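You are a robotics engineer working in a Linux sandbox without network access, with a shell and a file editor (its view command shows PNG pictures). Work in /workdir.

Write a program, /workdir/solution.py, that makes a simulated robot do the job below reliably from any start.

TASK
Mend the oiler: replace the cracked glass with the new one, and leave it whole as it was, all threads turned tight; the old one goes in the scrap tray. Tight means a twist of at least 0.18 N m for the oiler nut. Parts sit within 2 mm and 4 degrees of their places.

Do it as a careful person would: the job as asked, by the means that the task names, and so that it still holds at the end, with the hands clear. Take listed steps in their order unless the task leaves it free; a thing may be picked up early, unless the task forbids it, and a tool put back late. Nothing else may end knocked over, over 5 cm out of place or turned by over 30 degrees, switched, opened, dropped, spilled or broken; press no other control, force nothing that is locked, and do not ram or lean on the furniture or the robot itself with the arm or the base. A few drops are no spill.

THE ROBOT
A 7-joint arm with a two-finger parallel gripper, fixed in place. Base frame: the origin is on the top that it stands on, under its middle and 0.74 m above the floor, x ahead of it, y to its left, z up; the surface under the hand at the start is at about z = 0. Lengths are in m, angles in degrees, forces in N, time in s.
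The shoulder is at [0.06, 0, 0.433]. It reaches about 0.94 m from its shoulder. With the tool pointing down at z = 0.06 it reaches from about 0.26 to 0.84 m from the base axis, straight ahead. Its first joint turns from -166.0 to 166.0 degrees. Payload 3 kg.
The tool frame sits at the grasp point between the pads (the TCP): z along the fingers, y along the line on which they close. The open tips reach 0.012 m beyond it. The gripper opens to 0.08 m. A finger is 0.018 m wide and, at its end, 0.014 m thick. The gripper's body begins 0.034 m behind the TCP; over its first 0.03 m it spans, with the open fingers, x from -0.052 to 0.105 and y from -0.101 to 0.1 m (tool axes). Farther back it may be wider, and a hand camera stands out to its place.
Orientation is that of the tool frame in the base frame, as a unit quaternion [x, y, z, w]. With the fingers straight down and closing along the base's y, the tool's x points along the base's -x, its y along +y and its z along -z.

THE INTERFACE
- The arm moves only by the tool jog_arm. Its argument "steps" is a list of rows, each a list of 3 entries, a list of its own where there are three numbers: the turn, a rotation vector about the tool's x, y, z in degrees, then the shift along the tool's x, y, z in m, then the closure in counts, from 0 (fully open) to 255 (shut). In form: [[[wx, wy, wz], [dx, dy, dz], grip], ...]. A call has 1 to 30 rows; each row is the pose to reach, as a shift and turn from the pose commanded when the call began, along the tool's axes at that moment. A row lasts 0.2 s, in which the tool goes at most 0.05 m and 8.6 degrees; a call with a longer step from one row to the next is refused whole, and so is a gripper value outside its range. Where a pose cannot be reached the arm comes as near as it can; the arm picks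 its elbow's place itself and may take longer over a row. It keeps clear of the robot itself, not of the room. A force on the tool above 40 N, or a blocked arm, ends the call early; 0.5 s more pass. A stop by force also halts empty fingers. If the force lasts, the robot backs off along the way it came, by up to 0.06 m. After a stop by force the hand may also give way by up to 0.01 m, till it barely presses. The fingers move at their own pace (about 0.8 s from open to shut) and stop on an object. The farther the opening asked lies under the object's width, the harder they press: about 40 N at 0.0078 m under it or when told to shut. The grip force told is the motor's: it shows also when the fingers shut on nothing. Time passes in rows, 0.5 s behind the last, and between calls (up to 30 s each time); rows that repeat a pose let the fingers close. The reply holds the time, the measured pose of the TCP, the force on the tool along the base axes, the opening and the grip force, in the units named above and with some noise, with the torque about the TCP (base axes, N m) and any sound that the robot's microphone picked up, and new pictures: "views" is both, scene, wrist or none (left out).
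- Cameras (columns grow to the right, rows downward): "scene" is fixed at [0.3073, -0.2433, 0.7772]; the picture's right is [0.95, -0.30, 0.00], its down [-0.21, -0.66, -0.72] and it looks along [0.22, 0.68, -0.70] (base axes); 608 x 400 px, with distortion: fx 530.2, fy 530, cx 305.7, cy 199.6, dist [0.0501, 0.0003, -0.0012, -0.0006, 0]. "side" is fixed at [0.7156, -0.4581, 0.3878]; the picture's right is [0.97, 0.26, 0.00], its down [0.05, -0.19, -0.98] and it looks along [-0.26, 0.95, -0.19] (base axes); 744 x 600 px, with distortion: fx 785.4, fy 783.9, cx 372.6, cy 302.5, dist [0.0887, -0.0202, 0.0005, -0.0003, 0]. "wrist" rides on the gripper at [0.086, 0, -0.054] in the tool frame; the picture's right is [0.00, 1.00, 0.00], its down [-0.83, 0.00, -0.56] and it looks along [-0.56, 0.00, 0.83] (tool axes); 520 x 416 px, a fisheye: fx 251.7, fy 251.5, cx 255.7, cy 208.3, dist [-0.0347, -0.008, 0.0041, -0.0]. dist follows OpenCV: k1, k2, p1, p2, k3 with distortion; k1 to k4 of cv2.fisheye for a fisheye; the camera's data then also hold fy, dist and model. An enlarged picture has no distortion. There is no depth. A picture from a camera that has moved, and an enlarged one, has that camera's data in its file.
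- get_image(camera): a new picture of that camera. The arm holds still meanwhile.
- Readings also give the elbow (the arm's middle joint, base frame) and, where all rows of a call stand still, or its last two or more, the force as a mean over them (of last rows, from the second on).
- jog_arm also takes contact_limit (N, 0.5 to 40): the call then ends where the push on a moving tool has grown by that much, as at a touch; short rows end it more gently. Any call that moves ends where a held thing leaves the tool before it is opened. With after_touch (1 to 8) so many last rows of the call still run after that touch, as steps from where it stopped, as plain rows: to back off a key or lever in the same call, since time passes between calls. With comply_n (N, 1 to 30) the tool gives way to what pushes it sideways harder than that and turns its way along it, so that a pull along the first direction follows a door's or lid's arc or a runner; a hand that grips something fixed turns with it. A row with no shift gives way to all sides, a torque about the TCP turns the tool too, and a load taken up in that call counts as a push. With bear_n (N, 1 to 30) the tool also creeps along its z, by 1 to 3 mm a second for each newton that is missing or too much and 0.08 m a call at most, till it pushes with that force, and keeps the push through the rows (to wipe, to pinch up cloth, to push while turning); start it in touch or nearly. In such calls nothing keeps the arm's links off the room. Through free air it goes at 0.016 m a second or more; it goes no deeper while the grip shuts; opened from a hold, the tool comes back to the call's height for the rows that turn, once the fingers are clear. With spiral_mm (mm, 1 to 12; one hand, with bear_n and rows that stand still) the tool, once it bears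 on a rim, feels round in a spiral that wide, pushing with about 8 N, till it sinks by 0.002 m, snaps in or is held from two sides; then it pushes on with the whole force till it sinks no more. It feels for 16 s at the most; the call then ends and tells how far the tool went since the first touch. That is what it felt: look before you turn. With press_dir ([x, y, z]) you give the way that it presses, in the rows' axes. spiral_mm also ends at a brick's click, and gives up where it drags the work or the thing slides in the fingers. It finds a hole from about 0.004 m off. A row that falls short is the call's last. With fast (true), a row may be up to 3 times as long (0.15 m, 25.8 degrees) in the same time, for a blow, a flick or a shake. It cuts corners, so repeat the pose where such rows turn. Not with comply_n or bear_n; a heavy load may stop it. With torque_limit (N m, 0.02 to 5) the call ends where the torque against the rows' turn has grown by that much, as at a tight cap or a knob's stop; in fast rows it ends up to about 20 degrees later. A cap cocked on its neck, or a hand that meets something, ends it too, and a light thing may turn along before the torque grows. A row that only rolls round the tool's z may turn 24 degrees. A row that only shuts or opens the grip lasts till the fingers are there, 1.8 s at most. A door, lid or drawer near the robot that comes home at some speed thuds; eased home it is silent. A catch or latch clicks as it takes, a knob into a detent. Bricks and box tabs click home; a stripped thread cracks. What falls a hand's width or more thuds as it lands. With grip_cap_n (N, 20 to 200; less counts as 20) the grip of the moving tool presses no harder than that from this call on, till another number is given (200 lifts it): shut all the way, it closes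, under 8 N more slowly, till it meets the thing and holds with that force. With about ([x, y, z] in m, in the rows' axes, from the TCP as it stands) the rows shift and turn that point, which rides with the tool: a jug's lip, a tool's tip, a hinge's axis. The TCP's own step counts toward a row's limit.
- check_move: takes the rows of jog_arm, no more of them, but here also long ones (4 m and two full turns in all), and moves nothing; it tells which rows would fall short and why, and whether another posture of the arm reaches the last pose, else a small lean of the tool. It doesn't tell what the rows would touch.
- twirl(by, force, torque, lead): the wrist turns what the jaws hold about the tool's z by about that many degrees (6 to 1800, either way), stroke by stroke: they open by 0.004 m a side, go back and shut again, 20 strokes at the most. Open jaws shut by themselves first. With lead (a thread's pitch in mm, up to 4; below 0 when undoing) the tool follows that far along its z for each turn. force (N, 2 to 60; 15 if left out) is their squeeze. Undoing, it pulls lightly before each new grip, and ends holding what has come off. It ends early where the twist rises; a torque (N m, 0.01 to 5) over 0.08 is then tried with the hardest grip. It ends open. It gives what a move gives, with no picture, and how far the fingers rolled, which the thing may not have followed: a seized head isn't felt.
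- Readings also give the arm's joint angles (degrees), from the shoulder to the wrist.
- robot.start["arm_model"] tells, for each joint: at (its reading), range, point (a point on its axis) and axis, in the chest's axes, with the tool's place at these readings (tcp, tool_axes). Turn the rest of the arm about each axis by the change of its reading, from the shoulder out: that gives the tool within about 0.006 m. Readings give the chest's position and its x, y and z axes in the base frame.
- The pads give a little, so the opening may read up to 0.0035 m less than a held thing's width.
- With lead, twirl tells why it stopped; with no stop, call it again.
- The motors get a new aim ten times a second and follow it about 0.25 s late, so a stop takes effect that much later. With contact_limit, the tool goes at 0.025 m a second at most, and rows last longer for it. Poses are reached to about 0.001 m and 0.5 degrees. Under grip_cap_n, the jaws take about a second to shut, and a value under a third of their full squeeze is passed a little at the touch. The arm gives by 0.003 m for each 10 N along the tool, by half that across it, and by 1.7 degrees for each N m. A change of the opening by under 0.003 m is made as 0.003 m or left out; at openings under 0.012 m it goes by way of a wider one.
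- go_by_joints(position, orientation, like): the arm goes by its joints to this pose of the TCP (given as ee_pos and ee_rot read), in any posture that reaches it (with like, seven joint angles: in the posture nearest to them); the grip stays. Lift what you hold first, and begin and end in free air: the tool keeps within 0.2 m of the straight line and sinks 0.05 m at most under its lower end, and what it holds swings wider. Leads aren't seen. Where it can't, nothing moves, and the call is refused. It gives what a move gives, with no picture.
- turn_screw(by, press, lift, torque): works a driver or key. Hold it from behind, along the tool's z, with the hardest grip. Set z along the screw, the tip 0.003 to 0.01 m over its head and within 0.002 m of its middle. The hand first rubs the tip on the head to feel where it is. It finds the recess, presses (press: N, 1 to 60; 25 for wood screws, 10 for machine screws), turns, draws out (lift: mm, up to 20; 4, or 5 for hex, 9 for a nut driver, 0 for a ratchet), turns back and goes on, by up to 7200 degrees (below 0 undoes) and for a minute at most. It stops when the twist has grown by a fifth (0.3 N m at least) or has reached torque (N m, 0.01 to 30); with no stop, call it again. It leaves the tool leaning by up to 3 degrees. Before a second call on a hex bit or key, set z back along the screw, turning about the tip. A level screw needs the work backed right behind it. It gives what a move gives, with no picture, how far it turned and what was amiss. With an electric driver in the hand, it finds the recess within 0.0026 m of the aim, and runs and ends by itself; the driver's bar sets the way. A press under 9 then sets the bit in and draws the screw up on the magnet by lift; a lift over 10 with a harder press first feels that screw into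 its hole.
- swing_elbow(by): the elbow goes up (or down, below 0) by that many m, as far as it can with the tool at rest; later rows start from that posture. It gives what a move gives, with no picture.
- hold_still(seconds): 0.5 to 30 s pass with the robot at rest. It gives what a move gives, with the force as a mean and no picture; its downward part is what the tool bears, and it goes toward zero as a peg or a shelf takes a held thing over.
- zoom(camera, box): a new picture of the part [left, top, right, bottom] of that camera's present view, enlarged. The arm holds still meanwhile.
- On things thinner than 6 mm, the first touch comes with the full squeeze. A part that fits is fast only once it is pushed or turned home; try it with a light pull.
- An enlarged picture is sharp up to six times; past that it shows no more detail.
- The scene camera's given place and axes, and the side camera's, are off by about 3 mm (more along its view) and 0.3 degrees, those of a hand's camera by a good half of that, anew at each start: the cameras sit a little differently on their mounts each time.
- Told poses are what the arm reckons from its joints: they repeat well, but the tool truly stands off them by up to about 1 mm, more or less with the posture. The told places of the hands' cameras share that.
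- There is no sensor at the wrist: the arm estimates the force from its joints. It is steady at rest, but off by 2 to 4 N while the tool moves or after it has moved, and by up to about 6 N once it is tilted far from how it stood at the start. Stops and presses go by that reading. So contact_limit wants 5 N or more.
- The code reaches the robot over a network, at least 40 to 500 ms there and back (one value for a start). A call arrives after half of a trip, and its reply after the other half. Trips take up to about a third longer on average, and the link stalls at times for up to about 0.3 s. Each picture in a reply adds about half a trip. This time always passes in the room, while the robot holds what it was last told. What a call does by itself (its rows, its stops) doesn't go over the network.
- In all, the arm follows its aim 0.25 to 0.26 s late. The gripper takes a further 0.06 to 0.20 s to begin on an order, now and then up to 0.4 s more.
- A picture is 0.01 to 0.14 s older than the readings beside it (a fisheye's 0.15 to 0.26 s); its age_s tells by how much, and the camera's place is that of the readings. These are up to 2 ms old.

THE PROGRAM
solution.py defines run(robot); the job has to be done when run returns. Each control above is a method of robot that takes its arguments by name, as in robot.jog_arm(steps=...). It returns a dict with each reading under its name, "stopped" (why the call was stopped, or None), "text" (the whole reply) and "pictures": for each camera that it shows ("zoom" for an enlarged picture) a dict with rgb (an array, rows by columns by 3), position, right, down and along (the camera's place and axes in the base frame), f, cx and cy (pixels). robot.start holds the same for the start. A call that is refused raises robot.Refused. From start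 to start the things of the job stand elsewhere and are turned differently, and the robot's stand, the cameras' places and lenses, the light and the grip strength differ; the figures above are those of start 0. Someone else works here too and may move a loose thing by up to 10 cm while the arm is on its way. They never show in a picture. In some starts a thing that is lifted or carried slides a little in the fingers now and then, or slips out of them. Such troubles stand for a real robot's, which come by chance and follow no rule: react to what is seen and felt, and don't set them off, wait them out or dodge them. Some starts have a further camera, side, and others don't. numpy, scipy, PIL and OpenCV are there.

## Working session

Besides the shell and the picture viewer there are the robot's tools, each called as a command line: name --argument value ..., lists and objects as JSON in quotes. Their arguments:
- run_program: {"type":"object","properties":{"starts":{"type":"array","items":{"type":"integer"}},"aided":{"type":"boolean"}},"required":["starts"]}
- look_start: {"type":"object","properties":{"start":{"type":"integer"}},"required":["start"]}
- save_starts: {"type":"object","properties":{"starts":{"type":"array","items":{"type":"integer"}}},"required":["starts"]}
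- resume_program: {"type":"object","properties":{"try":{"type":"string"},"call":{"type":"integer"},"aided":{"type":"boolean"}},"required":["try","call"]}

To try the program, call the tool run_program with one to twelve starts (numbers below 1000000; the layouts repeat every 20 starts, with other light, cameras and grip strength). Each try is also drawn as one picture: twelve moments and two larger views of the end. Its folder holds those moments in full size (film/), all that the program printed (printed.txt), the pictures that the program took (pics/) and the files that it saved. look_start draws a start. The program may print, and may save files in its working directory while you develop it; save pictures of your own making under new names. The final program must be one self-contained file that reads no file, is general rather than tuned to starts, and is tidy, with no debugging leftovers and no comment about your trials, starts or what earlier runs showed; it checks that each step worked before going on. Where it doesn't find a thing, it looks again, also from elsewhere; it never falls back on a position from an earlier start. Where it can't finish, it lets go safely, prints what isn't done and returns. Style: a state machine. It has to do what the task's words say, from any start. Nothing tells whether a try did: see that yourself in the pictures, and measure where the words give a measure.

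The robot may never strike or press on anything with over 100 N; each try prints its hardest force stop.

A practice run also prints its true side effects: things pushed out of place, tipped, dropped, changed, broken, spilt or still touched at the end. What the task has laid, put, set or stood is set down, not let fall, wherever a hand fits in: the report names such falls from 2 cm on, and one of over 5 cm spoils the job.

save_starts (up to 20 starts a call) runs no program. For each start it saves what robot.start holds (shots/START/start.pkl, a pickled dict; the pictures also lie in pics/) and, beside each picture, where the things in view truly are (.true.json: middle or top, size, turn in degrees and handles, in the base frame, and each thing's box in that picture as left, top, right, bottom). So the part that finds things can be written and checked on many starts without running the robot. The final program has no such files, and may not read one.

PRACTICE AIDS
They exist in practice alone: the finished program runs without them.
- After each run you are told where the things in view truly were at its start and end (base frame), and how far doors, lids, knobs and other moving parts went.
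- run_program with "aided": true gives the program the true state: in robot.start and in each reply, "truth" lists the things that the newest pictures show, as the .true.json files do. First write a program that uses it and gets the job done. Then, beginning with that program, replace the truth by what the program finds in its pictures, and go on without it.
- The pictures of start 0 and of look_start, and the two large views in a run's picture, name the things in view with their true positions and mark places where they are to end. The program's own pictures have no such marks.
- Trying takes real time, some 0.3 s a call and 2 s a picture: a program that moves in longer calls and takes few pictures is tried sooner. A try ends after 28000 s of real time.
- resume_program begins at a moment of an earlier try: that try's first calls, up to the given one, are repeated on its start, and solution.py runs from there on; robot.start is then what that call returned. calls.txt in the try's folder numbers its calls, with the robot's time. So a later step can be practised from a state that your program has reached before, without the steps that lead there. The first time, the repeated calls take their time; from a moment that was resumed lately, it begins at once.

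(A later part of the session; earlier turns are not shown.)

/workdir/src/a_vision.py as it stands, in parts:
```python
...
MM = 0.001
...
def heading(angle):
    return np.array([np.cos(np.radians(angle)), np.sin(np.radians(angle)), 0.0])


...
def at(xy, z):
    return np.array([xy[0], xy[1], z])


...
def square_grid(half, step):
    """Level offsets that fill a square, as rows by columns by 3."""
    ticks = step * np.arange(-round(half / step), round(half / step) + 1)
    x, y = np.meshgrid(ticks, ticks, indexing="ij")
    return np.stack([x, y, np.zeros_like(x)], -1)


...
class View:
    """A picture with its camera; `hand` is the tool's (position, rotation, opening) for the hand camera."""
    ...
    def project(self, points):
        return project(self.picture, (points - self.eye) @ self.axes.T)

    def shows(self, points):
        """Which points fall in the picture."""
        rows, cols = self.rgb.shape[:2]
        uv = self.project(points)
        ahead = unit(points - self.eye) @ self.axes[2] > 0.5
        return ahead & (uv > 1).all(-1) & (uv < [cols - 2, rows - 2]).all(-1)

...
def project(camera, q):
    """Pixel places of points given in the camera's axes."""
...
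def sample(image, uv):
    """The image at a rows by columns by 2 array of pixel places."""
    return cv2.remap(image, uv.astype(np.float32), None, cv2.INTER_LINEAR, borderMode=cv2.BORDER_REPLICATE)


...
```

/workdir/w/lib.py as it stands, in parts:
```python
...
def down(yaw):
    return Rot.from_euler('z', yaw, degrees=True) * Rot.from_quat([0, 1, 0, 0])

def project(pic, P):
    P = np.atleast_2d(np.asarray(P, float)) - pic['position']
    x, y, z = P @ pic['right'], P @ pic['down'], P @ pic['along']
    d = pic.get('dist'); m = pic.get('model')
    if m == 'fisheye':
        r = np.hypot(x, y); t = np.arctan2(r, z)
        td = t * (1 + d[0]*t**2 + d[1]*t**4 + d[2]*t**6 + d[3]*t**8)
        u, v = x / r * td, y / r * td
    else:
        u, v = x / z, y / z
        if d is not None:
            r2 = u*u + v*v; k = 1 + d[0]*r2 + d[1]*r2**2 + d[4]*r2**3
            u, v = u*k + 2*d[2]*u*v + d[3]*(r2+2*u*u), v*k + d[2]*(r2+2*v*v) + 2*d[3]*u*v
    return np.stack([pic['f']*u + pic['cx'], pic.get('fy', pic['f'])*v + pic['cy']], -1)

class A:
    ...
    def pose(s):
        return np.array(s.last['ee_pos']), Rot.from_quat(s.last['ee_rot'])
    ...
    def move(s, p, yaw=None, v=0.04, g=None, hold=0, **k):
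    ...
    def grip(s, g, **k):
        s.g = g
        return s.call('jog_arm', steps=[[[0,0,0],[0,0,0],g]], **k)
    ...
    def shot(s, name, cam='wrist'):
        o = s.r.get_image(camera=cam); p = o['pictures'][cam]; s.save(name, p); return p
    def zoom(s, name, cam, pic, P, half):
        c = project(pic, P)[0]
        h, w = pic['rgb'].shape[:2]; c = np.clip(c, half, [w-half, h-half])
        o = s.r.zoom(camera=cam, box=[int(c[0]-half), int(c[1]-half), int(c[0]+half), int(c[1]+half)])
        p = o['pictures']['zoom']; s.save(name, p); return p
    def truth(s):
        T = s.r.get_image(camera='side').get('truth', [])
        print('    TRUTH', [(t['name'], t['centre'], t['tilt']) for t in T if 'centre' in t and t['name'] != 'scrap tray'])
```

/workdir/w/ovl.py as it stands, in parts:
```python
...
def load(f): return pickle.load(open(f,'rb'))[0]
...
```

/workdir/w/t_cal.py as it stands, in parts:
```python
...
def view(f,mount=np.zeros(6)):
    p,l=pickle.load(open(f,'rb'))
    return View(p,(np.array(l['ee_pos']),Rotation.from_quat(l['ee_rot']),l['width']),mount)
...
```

View /workdir/w/v.png

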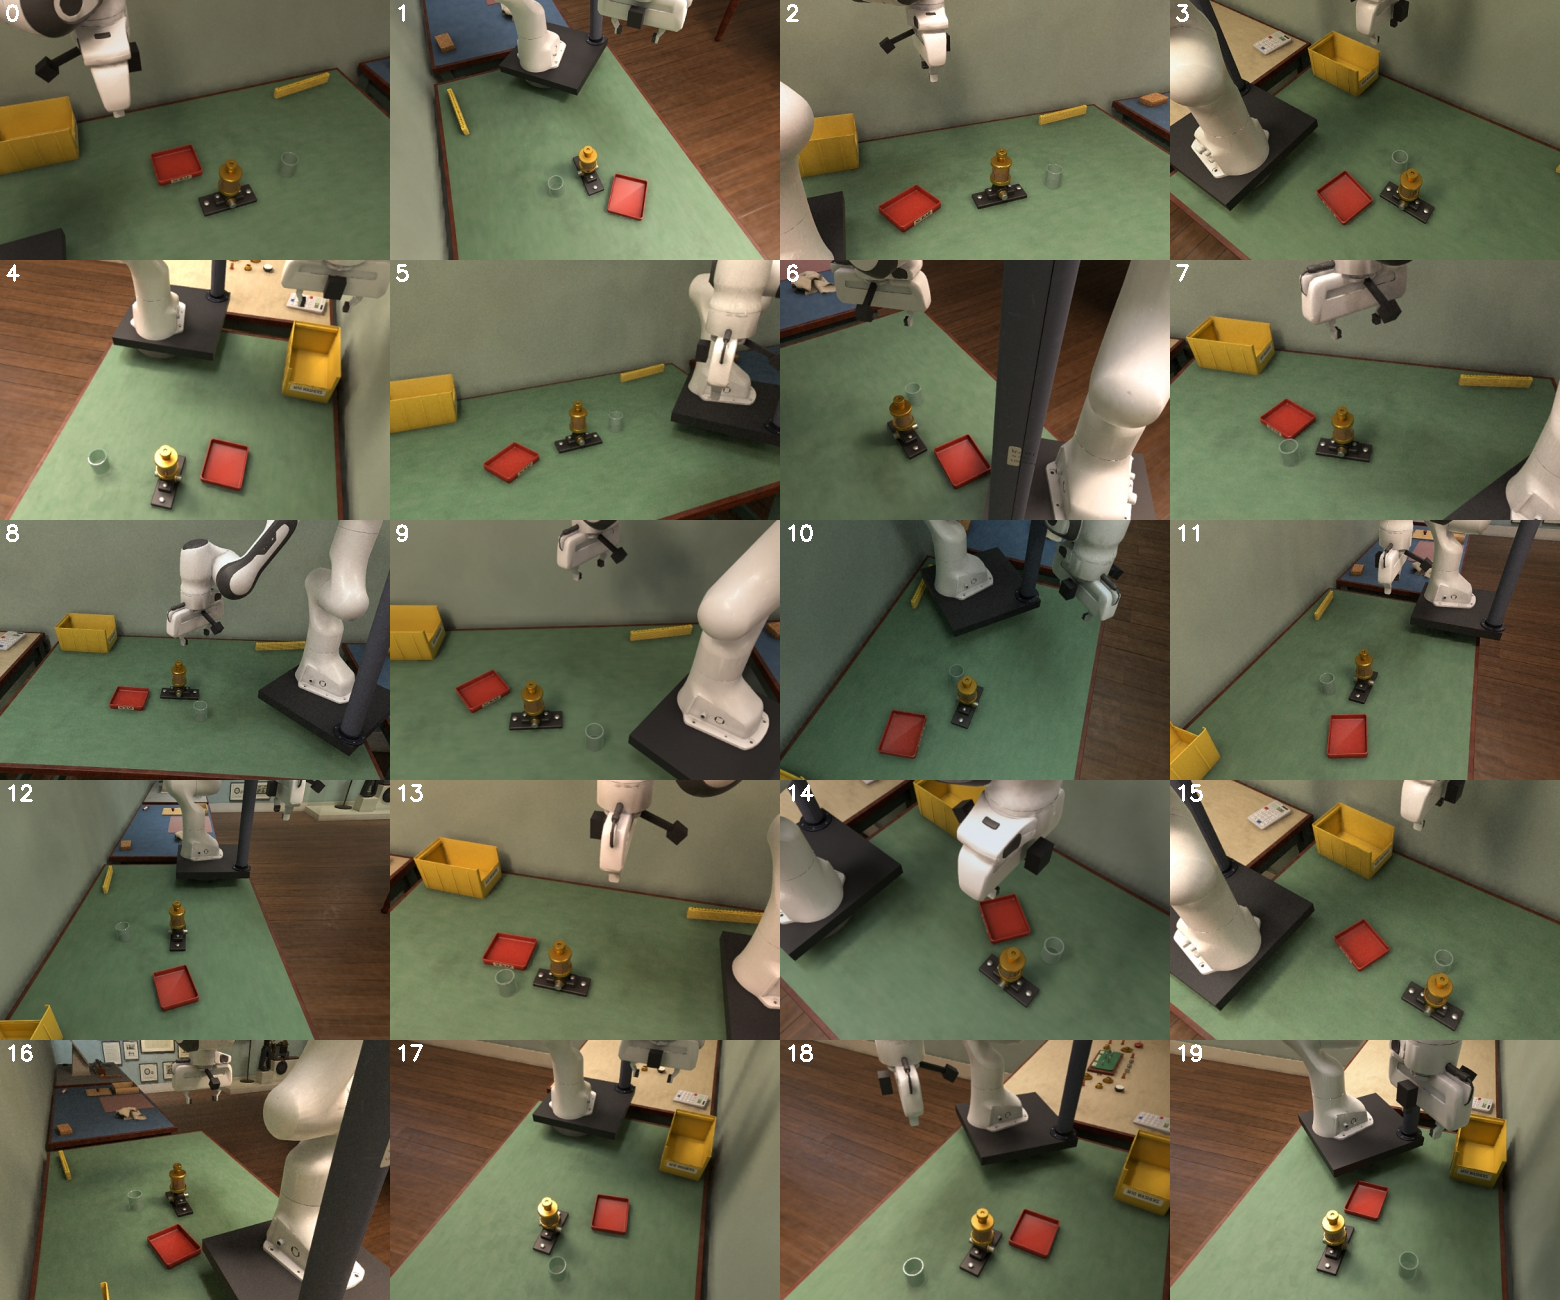

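```bash
cd /workdir && cat > w/m2.py <<'E'
import pickle,cv2,numpy as np,sys
ims=[]
for s in [0,3,4,6,9,10,13,19]:
  for n in sys.argv[1:]:
    im=pickle.load(open(f'runs/015_start{s}/{n}.pkl','rb'))[0]['rgb'][:,:,::-1]
    im=cv2.resize(im,(400,320),interpolation=cv2.INTER_AREA)
    cv2.putText(im,f'{s} {n}',(5,20),0,0.7,(255,255,255),2)
    ims.append(im)
cv2.imwrite('w/v.png',np.vstack([np.hstack(ims[i:i+4]) for i in range(0,len(ims),4)]))
E
python3 w/m2.py over0 over1
```

```text
(no output)
```

View /workdir/w/v.png

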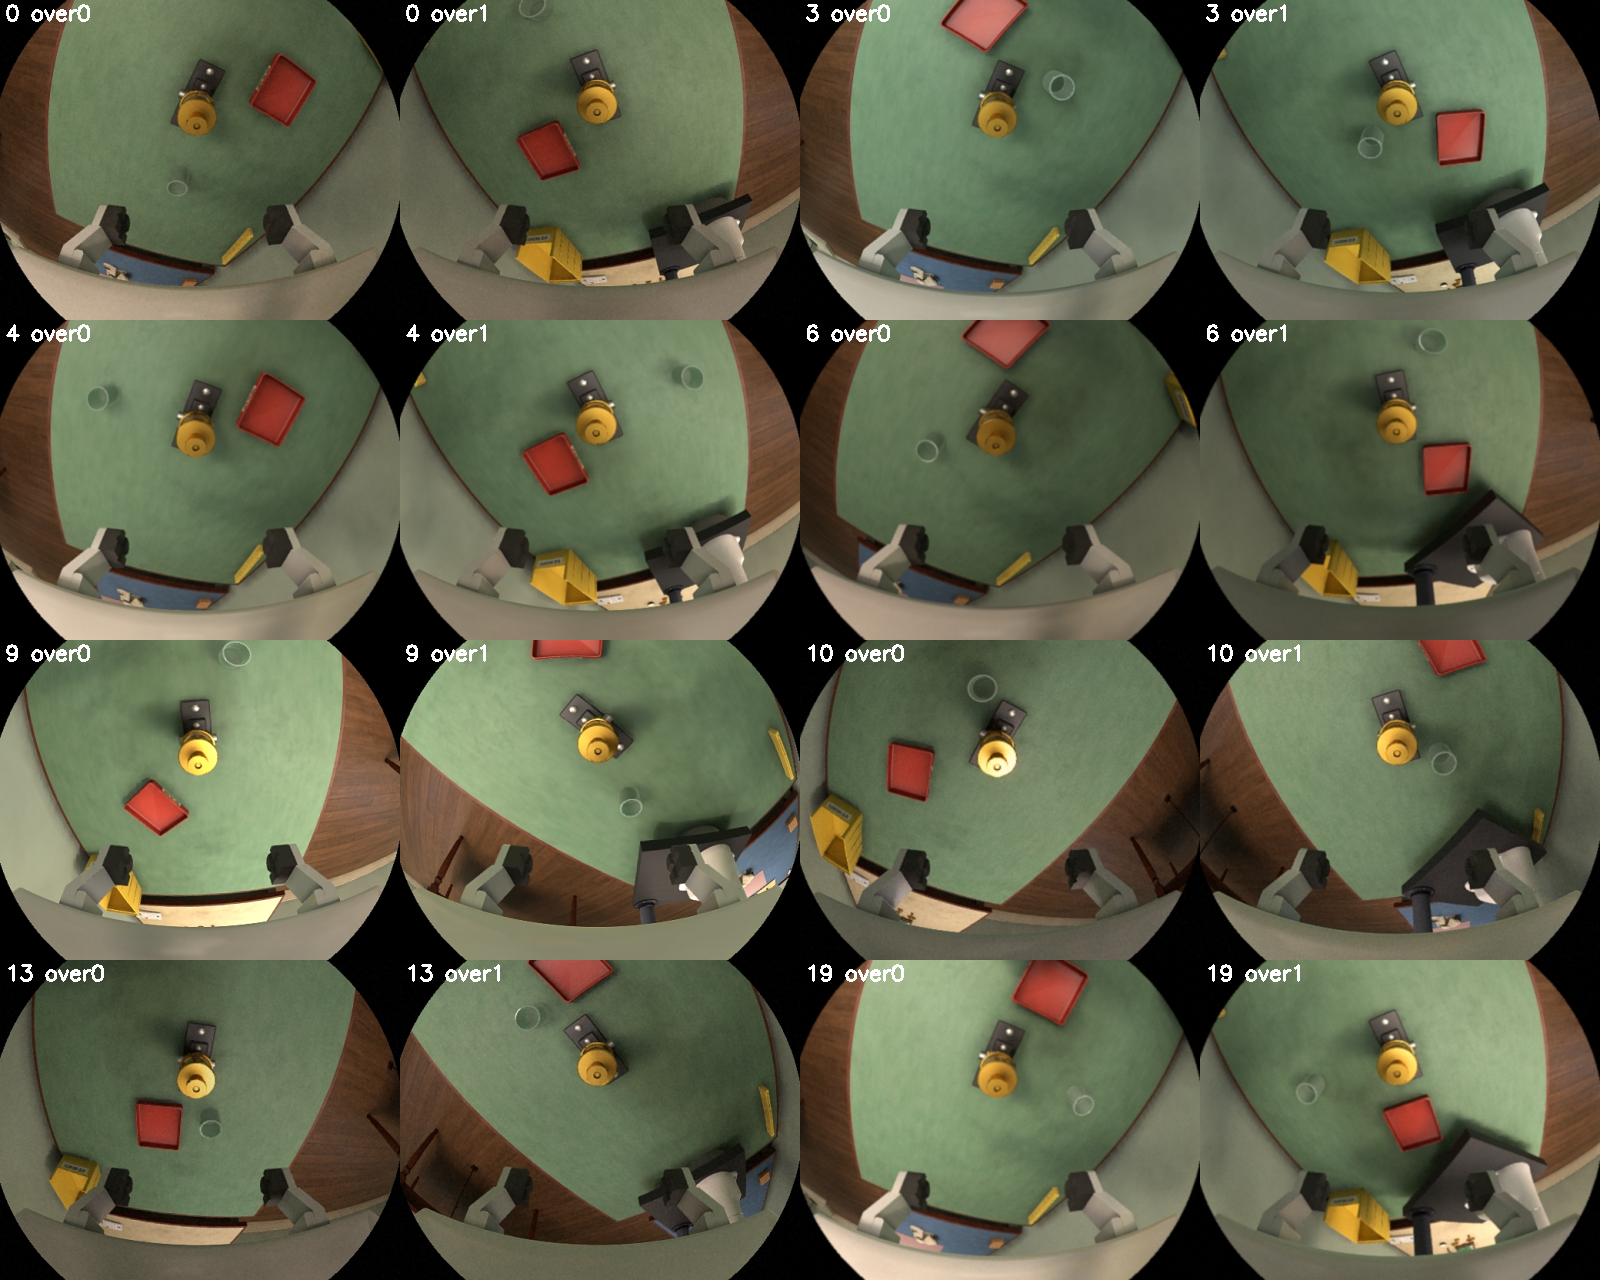

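```bash
cd /workdir && cat > w/t_map.py <<'E'
import sys; sys.path.insert(0,'w')
from t_cal import *
ims=[]
for s in [0,4,6,13]:
    d=f'runs/015_start{s}'
    T={t['name']:t for t in pickle.load(open(d+'/truth.pkl','rb'))}
    o=at(T['oiler nut']['centre'],0.025)
    G=o+square_grid(0.39,0.002)
    st=pickle.load(open(f'shots/{s}/start.pkl','rb'))
    row=[]
    for v in [view(f'{d}/over0.pkl'),view(f'{d}/over1.pkl'),View(st['pictures']['scene'])]:
        rgb=sample(v.rgb,v.project(G))*v.shows(G)[...,None]
        L=np.log(rgb+4)
        g=L[...,1]-(L[...,0]+L[...,2])/2
        g=cv2.GaussianBlur(g,(0,0),2)
        bg=ndimage.median_filter(g[::4,::4],15)
        bg=cv2.resize(bg,g.shape[::-1])
        if len(row)==0: row.append(rgb[...,::-1].astype(np.uint8))
        row.append(cv2.applyColorMap(np.clip(128+(bg-g)/0.08*128,0,255).astype(np.uint8),cv2.COLORMAP_JET))
    ims.append(np.hstack(row))
cv2.imwrite('w/v.png',np.vstack(ims))
E
python3 w/t_map.py
```

```text
(no output)
```

View /workdir/w/v.png

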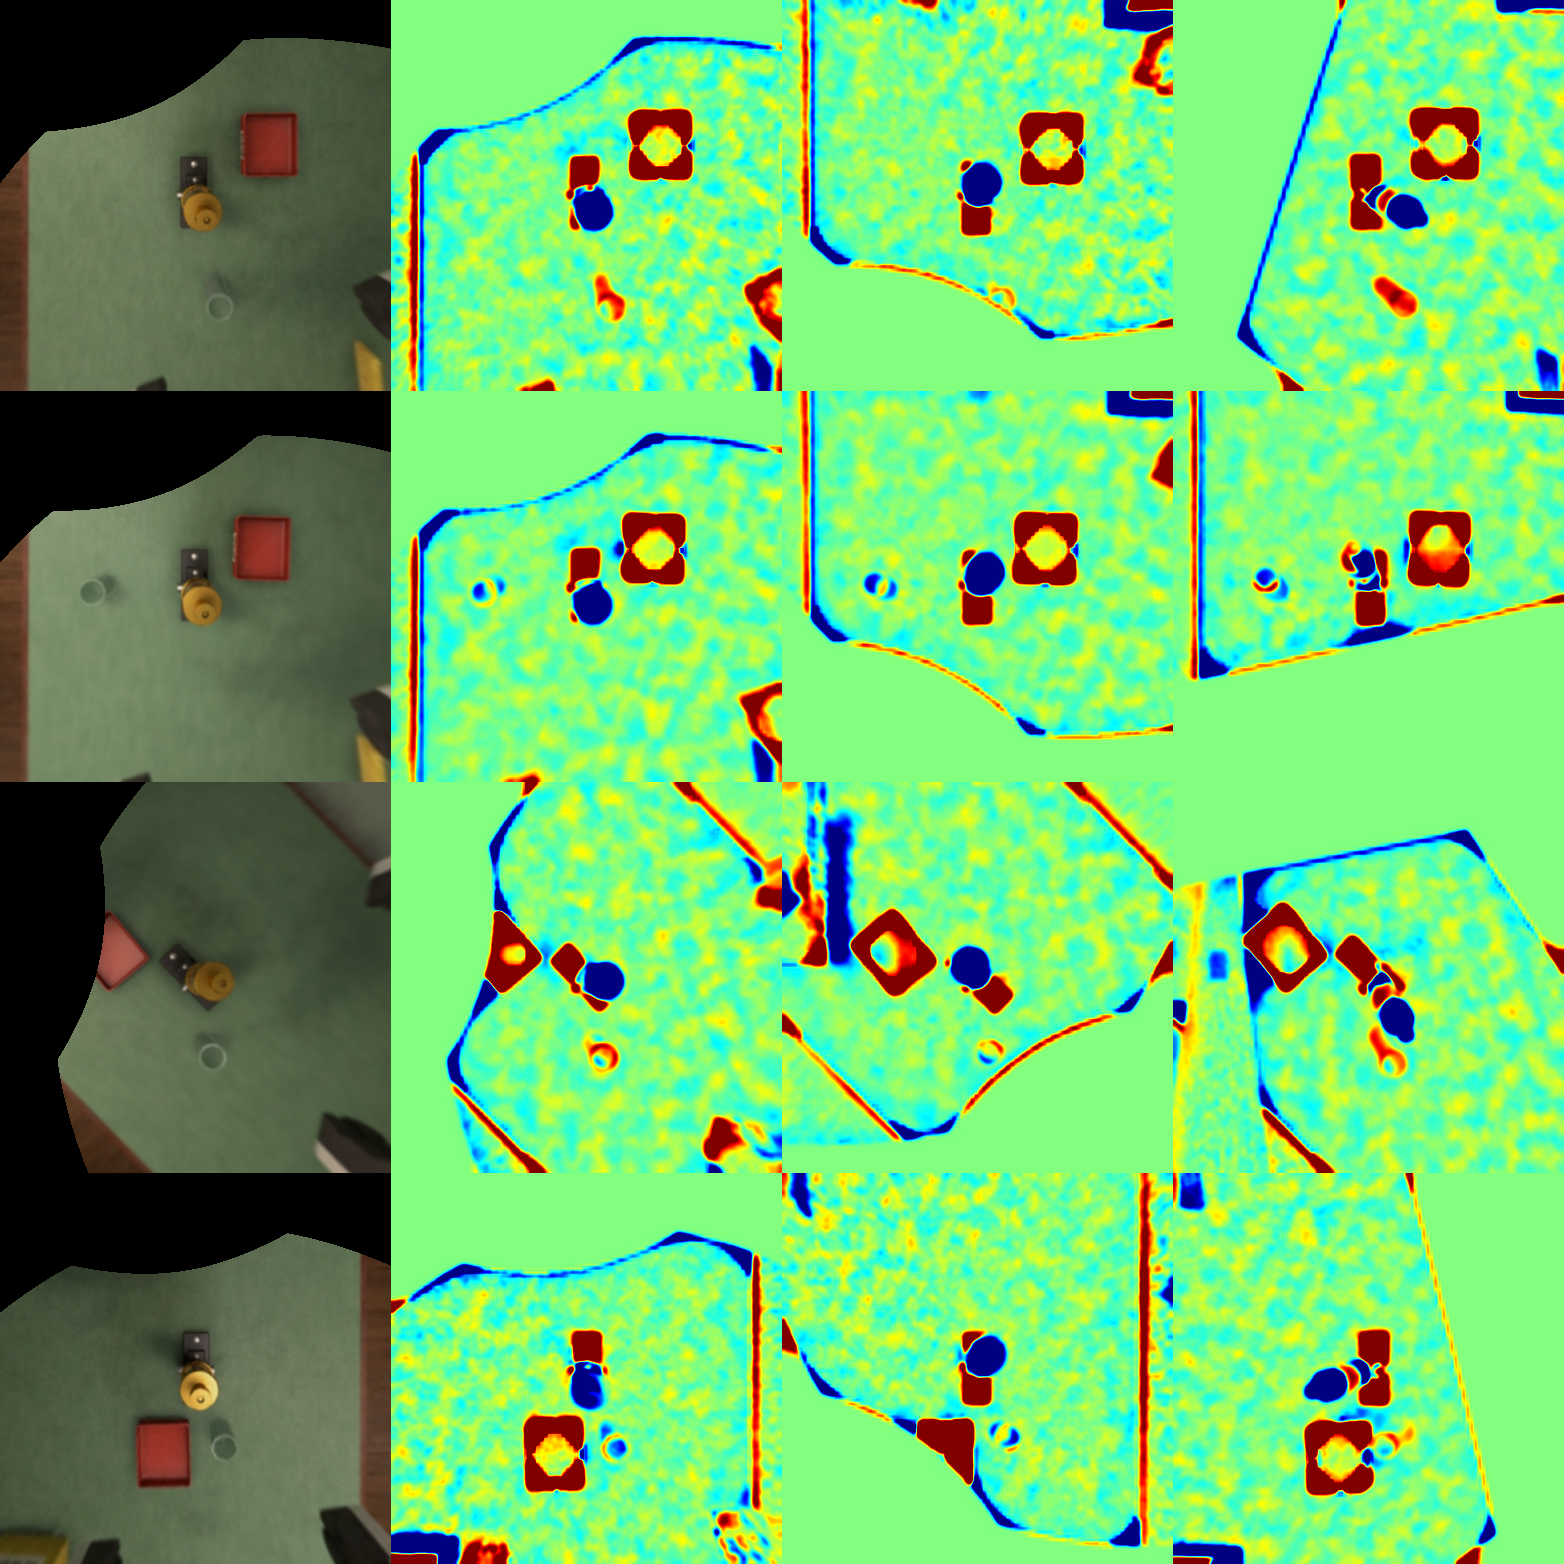

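```bash
cd /workdir && cat > w/t_map.py <<'E'
import sys; sys.path.insert(0,'w')
from t_cal import *
ims=[]
def detail(v):
    g=v.tone.mean(-1)
    d=np.abs(cv2.GaussianBlur(g,(0,0),0.7)-cv2.GaussianBlur(g,(0,0),2.0))
    return d/np.median(d[v.rgb.max(-1)>30])
for s in [0,4,6,13]:
    d=f'runs/015_start{s}'
    T={t['name']:t for t in pickle.load(open(d+'/truth.pkl','rb'))}
    o=at(T['oiler nut']['centre'],0.04)
    G=o+square_grid(0.39,0.002)
    st=pickle.load(open(f'shots/{s}/start.pkl','rb'))
    row=[]
    for v in [view(f'{d}/over0.pkl'),view(f'{d}/over1.pkl'),View(st['pictures']['scene'])]:
        rgb=sample(v.rgb,v.project(G))*v.shows(G)[...,None]
        g=sample(detail(v),v.project(G))*v.shows(G)
        g=cv2.GaussianBlur(np.minimum(g,8).astype(np.float32),(0,0),6)
        if len(row)==0: row.append(rgb[...,::-1].astype(np.uint8))
        row.append(cv2.applyColorMap(np.clip(g/5*255,0,255).astype(np.uint8),cv2.COLORMAP_JET))
    ims.append(np.hstack(row))
cv2.imwrite('w/v.png',cv2.resize(np.vstack(ims),None,fx=0.7,fy=0.7,interpolation=cv2.INTER_AREA))
E
python3 w/t_map.py; python3 - <<'E'
import sys; sys.path.insert(0,'/workdir/w'); import os; os.chdir('/workdir')
from t_cal import *
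import json
def hs(v,P):
    P=np.array(P)[None]
    if not v.shows(P).all(): return None
    c=sample(v.rgb,v.project(P)).mean((0,1))
    h=cv2.cvtColor((c[None,None]/255).astype(np.float32),cv2.COLOR_RGB2HSV)[0,0]
    return '%3.0f %.2f %.2f'%tuple(h)
for s in range(20):
    d=pickle.load(open(f'shots/{s}/start.pkl','rb'))
    T={}
    for f in glob.glob(f'shots/{s}/pics/*.true.json'):
        for t in json.load(open(f))['things']:
            T[t['name']]=t
    o=at(T['oiler nut']['centre'],0); tr=T['scrap tray']; tr=at(tr.get('centre',tr.get('top')),0.005); g=at(T['glass']['centre'],0)
    ring=np.array([heading(a) for a in range(0,360,30)])
    out=[]
    for cam in ('scene','wrist'):
        v=View(d['pictures'][cam])
        out.append([hs(v,o+0.015*ring+[0,0,0.13]),hs(v,tr+0.02*ring),hs(v,g+0.045*ring)])
    print(s,out)
E
```

```text
0 [[' 37 0.84 0.42', '  7 0.81 0.53', ' 90 0.28 0.39'], [' 35 0.80 0.56', '  7 0.73 0.53', ' 92 0.27 0.38']]
1 [[' 38 0.73 0.86', '  6 0.59 0.96', ' 94 0.24 0.53'], [' 37 0.82 0.56', '  7 0.73 0.81', ' 65 0.35 0.42']]
2 [[' 40 0.77 0.44', '  7 0.79 0.71', ' 90 0.26 0.53'], [' 40 0.71 0.83', '  8 0.57 0.79', ' 85 0.27 0.55']]
3 [[' 38 0.80 0.48', '  8 0.74 0.65', ' 68 0.37 0.38'], [' 40 0.74 0.63', '  7 0.65 0.77', '116 0.22 0.47']]
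4 [[' 48 0.40 0.92', '  7 0.68 0.84', ' 88 0.24 0.68'], [' 36 0.77 0.60', '  6 0.66 0.73', ' 98 0.25 0.54']]
5 [[' 38 0.83 0.40', '  8 0.78 0.72', ' 96 0.28 0.46'], [' 40 0.83 0.32', '  8 0.78 0.65', ' 96 0.28 0.40']]
6 [[' 36 0.85 0.36', '  6 0.70 0.67', ' 72 0.31 0.43'], [' 39 0.77 0.50', '  9 0.58 0.64', ' 92 0.26 0.43']]
7 [[' 38 0.82 0.42', '  7 0.78 0.70', ' 96 0.25 0.49'], [' 38 0.75 0.60', '  7 0.76 0.62', ' 97 0.24 0.45']]
8 [[' 40 0.83 0.35', '  7 0.76 0.62', '106 0.24 0.39'], [' 36 0.81 0.49', '  7 0.77 0.71', ' 83 0.28 0.41']]
9 [[' 41 0.73 0.41', '  7 0.78 0.60', ' 94 0.26 0.40'], [' 47 0.61 0.83', '  7 0.70 0.86', None]]
10 [[' 43 0.74 0.43', '  7 0.67 0.50', ' 78 0.36 0.32'], [' 38 0.84 0.38', ' 22 0.79 0.53', ' 97 0.24 0.37']]
11 [[' 37 0.83 0.39', '  6 0.70 0.69', ' 94 0.25 0.42'], [' 36 0.83 0.43', '  6 0.73 0.68', ' 57 0.39 0.35']]
12 [[' 38 0.80 0.42', '  7 0.70 0.63', '103 0.26 0.37'], [' 39 0.83 0.38', '  8 0.77 0.63', ' 65 0.39 0.35']]
13 [[' 35 0.84 0.52', '  7 0.80 0.73', ' 81 0.28 0.47'], [' 37 0.74 0.71', '  7 0.74 0.66', ' 75 0.30 0.47']]
14 [[' 38 0.78 0.46', '  7 0.78 0.50', '101 0.24 0.34'], [' 37 0.74 0.71', '  7 0.78 0.53', ' 77 0.27 0.34']]
15 [[' 37 0.79 0.55', '  7 0.76 0.64', ' 63 0.35 0.43'], [' 37 0.77 0.56', '  8 0.53 0.64', ' 96 0.26 0.37']]
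16 [[' 38 0.79 0.36', '  7 0.80 0.67', ' 88 0.29 0.43'], [' 38 0.80 0.44', None, ' 96 0.26 0.44']]
17 [[' 47 0.42 0.86', '  7 0.68 0.72', ' 86 0.24 0.47'], [' 40 0.61 0.36', '  7 0.68 0.78', ' 92 0.26 0.51']]
18 [[' 39 0.69 0.77', '  7 0.73 0.65', ' 86 0.24 0.54'], [' 37 0.77 0.60', None, ' 97 0.24 0.50']]
19 [[' 44 0.49 0.88', '  7 0.72 0.76', ' 93 0.25 0.46'], [' 38 0.76 0.68', ' 10 0.52 0.86', ' 92 0.25 0.48']]
```

View /workdir/w/v.png

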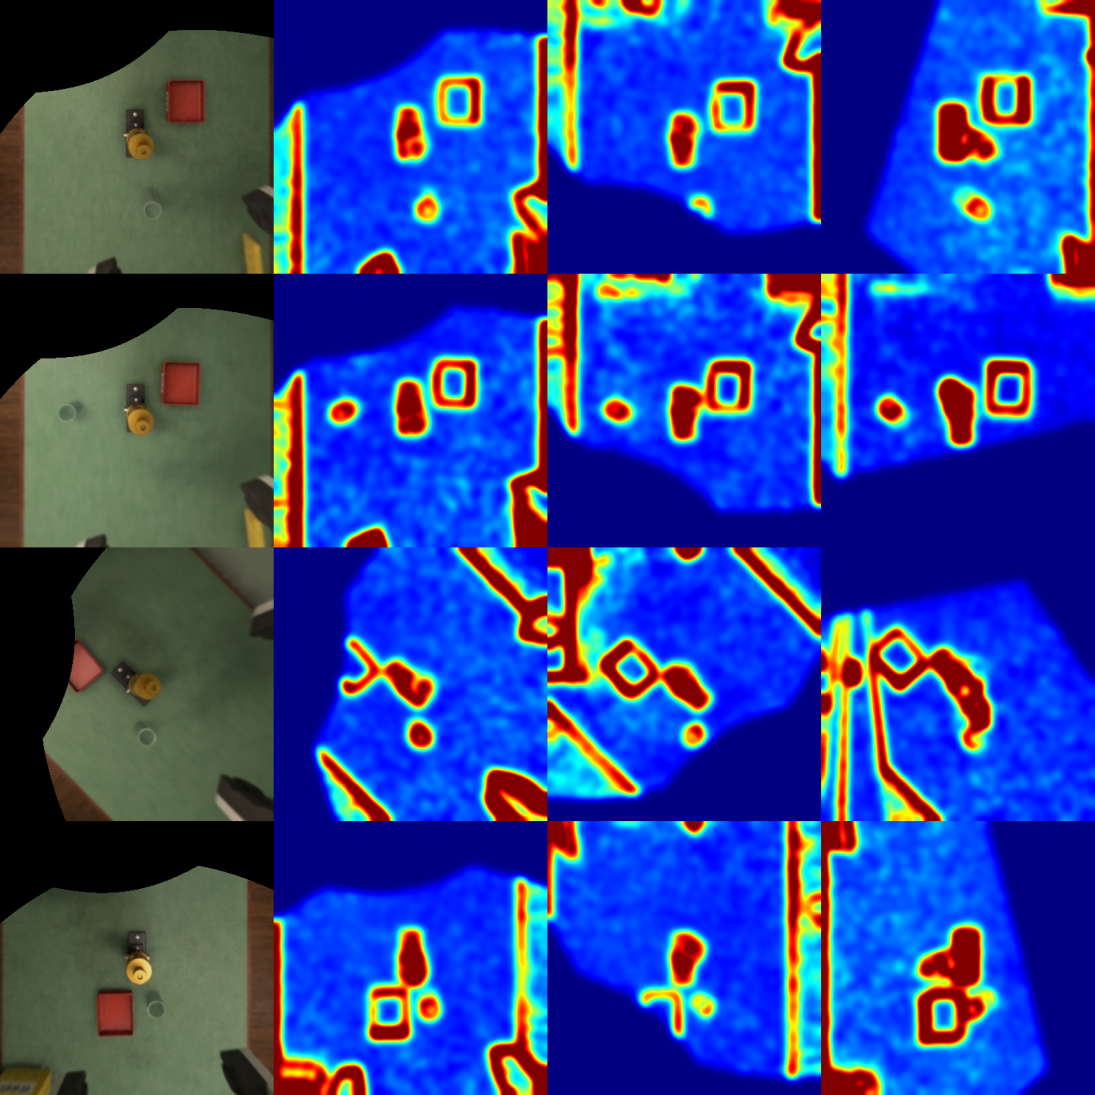

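```bash
cd /workdir && cp w/lib.py solution.py && cat >> solution.py <<'E'

def run(robot):
    a = A(robot)
    a.call = lambda name, **k: setattr(a, 'last', getattr(robot, name)(**k)) or a.last
    side = robot.start['pictures']['side']
    P = np.array([0.60, -0.05, 0.16])
    d = P - side['position']; az = np.degrees(np.arctan2(d[1], d[0]))
    a.move([0.6, -0.05, 0.3], az - 90)
    a.move(P, az - 90); a.shot('hx', 'side')
    a.grip(170); a.shot('hx2', 'side')
    a.move(P, az - 180); a.shot('hy2', 'side')
    a.grip(0); a.shot('hy', 'side')
    a.zoom('hyz', 'side', side, P, 90)
    a.move(P, az - 90); a.zoom('hxz', 'side', side, P, 90)
    print(robot.start['arm_model'])
    for p in ([0.5, 0, 0.02], [0.35, 0.1, 0.02], [0.7, 0, 0.02]):
      for yaw in (0, 90, 180):
        for tilt in (-50, -30, 30, 50):
            p0, R0 = a.pose()
            R = down(yaw) * Rot.from_euler('y', tilt, degrees=True)
            rows = [[list((R0.inv() * down(yaw / 2)).as_rotvec(degrees=True)), list(R0.inv().apply(np.array(p) + [0, 0, 0.1] - p0)), 0], [list((R0.inv() * down(yaw)).as_rotvec(degrees=True)), list(R0.inv().apply(np.array(p) + [0, 0, 0.1] - p0)), 0], [list((R0.inv() * R).as_rotvec(degrees=True)), list(R0.inv().apply(np.array(p) - p0)), 0]]
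            o = robot.check_move(steps=rows)
            print(p, yaw, tilt, o['text'][:150].replace('\n', ' '))
    print({k: v for k, v in o.items()})
E
```

```text
(no output)
```

run_program --starts '[0]'

```text
start 0: the program ran to its end; ended at 27 s after 48 calls; force stops 0; side effects: none; picture: runs/016_start0/film.png
truly, at the start (base frame, m): glass middle [0.751, 0.271, 0.028], turned -65.0 degrees; oiler cover middle [0.55, 0.228, 0.128], turned 0.0 degrees; oiler nut middle [0.55, 0.228, 0.147], turned 0.0 degrees; cracked glass middle [0.55, 0.228, 0.096], turned 0.0 degrees; scrap tray top [0.45, 0.384, 0.004], turned 0.0 degrees; scrap tray middle [0.45, 0.384, 0.011], turned 0.0 degrees
truly, at the end (base frame, m): glass middle [0.751, 0.271, 0.028], turned -65.0 degrees; oiler cover middle [0.55, 0.228, 0.128], turned 0.0 degrees; oiler nut middle [0.55, 0.228, 0.147], turned 0.0 degrees; cracked glass middle [0.55, 0.228, 0.096], turned 0.0 degrees; scrap tray top [0.45, 0.384, 0.004], turned 0.0 degrees
 joint 5 at its end (1 is at the shoulder); short by 0.023 m and 14.0 degrees; no clear posture reaches the last pose f
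[0.35, 0.1, 0.02] 0 -50 would fall short: row 3 (row 3: the arm would meet the robot's body; short by 0.033 m and 16.0 degrees; no clear posture reaches the last pose from he
[0.35, 0.1, 0.02] 0 -30 every row is in reach
[0.35, 0.1, 0.02] 0 30 every row is in reach
[0.35, 0.1, 0.02] 0 50 every row is in reach
[0.35, 0.1, 0.02] 90 -50 every row is in reach
[0.35, 0.1, 0.02] 90 -30 every row is in reach
[0.35, 0.1, 0.02] 90 30 every row is in reach
[0.35, 0.1, 0.02] 90 50 every row is in reach
[0.35, 0.1, 0.02] 180 -50 every row is in reach
[0.35, 0.1, 0.02] 180 -30 every row is in reach
[0.35, 0.1, 0.02] 180 30 every row is in reach
[0.35, 0.1, 0.02] 180 50 would fall short: row 3 (row 3: the arm would meet the robot's body; short by 0.004 m and 2.0 degrees; no clear posture reaches the last pose from her
[0.7, 0, 0.02] 0 -50 would fall short: row 3 (row 3: joint 5 at its end (1 is at the shoulder); short by 0.004 m and 2.0 degrees; no clear posture reaches the last pose fr
[0.7, 0, 0.02] 0 -30 every row is in reach
[0.7, 0, 0.02] 0 30 every row is in reach
[0.7, 0, 0.02] 0 50 would fall short: row 3 (row 3: the arm is stretched; short by 0.024 m and 11.0 degrees; no clear posture reaches the last pose from here; it does wit
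[0.7, 0, 0.02] 90 -50 every row is in reach
[0.7, 0, 0.02] 90 -30 every row is in reach
[0.7, 0, 0.02] 90 30 every row is in reach
[0.7, 0, 0.02] 90 50 every row is in reach
[0.7, 0, 0.02] 180 -50 would fall short: row 3 (row 3: the arm is stretched; short by 0.024 m and 14.0 degrees; no clear posture reaches the last pose from here; it does wit
[0.7, 0, 0.02] 180 -30 every row is in reach
[0.7, 0, 0.02] 180 30 every row is in reach
[0.7, 0, 0.02] 180 50 would fall short: row 3 (row 3: joint 5 at its end (1 is at the shoulder); short by 0.004 m and 2.0 degrees; no clear posture reaches the last pose fr
{'stopped': None, 'text': 'would fall short: row 3 (row 3: joint 5 at its end (1 is at the shoulder); short by 0.004 m and 2.0 degrees; no clear posture reaches the last pose from here; it does with the tool turned by [10.0, 0.0, 12.0] degrees about the base axes)', 'would fall short': 'row 3 (row 3: joint 5 at its end (1 is at the shoulder); short by 0.004 m and 2.0 degrees; no clear posture reaches the last pose from here; it does with the tool turned by [10.0, 0.0, 12.0] degrees about the base axes)', 'pictures': {}}
```

```bash
cd /workdir && head -c 1500 runs/016_start0/printed.txt; cat > w/t_hand.py <<'E'
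import sys; sys.path.insert(0,'w')
from t_cal import *
ims=[]
for n,ax in (('hx',0),('hy',1)):
    p,l=pickle.load(open(f'runs/016_start0/{n}.pkl','rb'))
    v=View(p); R=Rotation.from_quat(l['ee_rot']).as_matrix(); c=np.array(l['ee_pos'])
    k=2.5
    a=(np.arange(int(300*k))/k-150)*MM; z=(np.arange(int(300*k))/k-270)*MM
    P=c+a[None,:,None]*R[:,ax]+z[:,None,None]*R[:,2]
    im=np.clip(sample(p['rgb'].astype(np.float32),v.project(P))*1.3,0,255).astype(np.uint8)[:,:,::-1].copy()
    for t in range(-140,150,20):
        cv2.line(im,(int((t+150)*k),0),(int((t+150)*k),im.shape[0]),(255,255,0),1); cv2.putText(im,str(t),(int((t+150)*k)+2,12),0,0.4,(0,255,255),1)
    for t in range(-260,30,20):
        cv2.line(im,(0,int((t+270)*k)),(im.shape[1],int((t+270)*k)),(255,255,0),1); cv2.putText(im,str(t),(2,int((t+270)*k)-2),0,0.4,(0,255,255),1)
    ims.append(im)
cv2.imwrite('w/v.png',np.hstack(ims))
E
python3 w/t_hand.py
```

```text
{'at': [43.6, -31.7, 1.22, 153.95, 0.75, 57.77, 44.22], 'range': [[-164.0, 164.0], [-99.0, 99.0], [-164.0, 164.0], [6.0, 174.0], [-164.0, 164.0], [-33.0, 179.0], [-209.0, 119.0]], 'point': [[0.06, 0.0, 0.0], [0.06, 0.0, 0.0], [-0.0602, -0.1145, 0.2689], [-0.0106, -0.0649, 0.3122], [0.2528, 0.1932, 0.1771], [0.2528, 0.1932, 0.1771], [0.3158, 0.2545, 0.07]], 'axis': [[0.0, 0.0, 1.0], [-0.6897, 0.7241, 0.0], [-0.3805, -0.3624, 0.8508], [-0.7026, 0.7115, -0.0112], [0.6059, 0.59, -0.5337], [-0.6976, 0.7164, -0.0001], [-0.0002, -0.0003, -1.0]], 'slides': [False, False, False, False, False, False, False], 'tcp': [0.3158, 0.2545, -0.03], 'tool_axes': [[-1.0, -0.0003, 0.0002], [-0.0003, 1.0, -0.0003], [-0.0002, -0.0003, -1.0]]}
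[0.5, 0, 0.02] 0 -50 would fall short: row 3 (row 3: joint 5 at its end (1 is at the shoulder); short by 0.023 m and 11.0 degrees; no clear posture reaches the last pose f
[0.5, 0, 0.02] 0 -30 every row is in reach
[0.5, 0, 0.02] 0 30 every row is in reach
[0.5, 0, 0.02] 0 50 every row is in reach
[0.5, 0, 0.02] 90 -50 every row is in reach
[0.5, 0, 0.02] 90 -30 every row is in reach
[0.5, 0, 0.02] 90 30 every row is in reach
[0.5, 0, 0.02] 90 50 every row is in reach
[0.5, 0, 0.02] 180 -50 every row is in reach
[0.5, 0, 0.02] 180 -30 every row is in reach
[0.5, 0, 0.02] 180 30 every row is in reach
[0.5, 0, 0.02] 180 50 would fall short: row 3 (row 3: joint 5 at its end (1 is at the shoulder); short by 0.023 m and 14.0 degrees; no clear posture reaches the las
```

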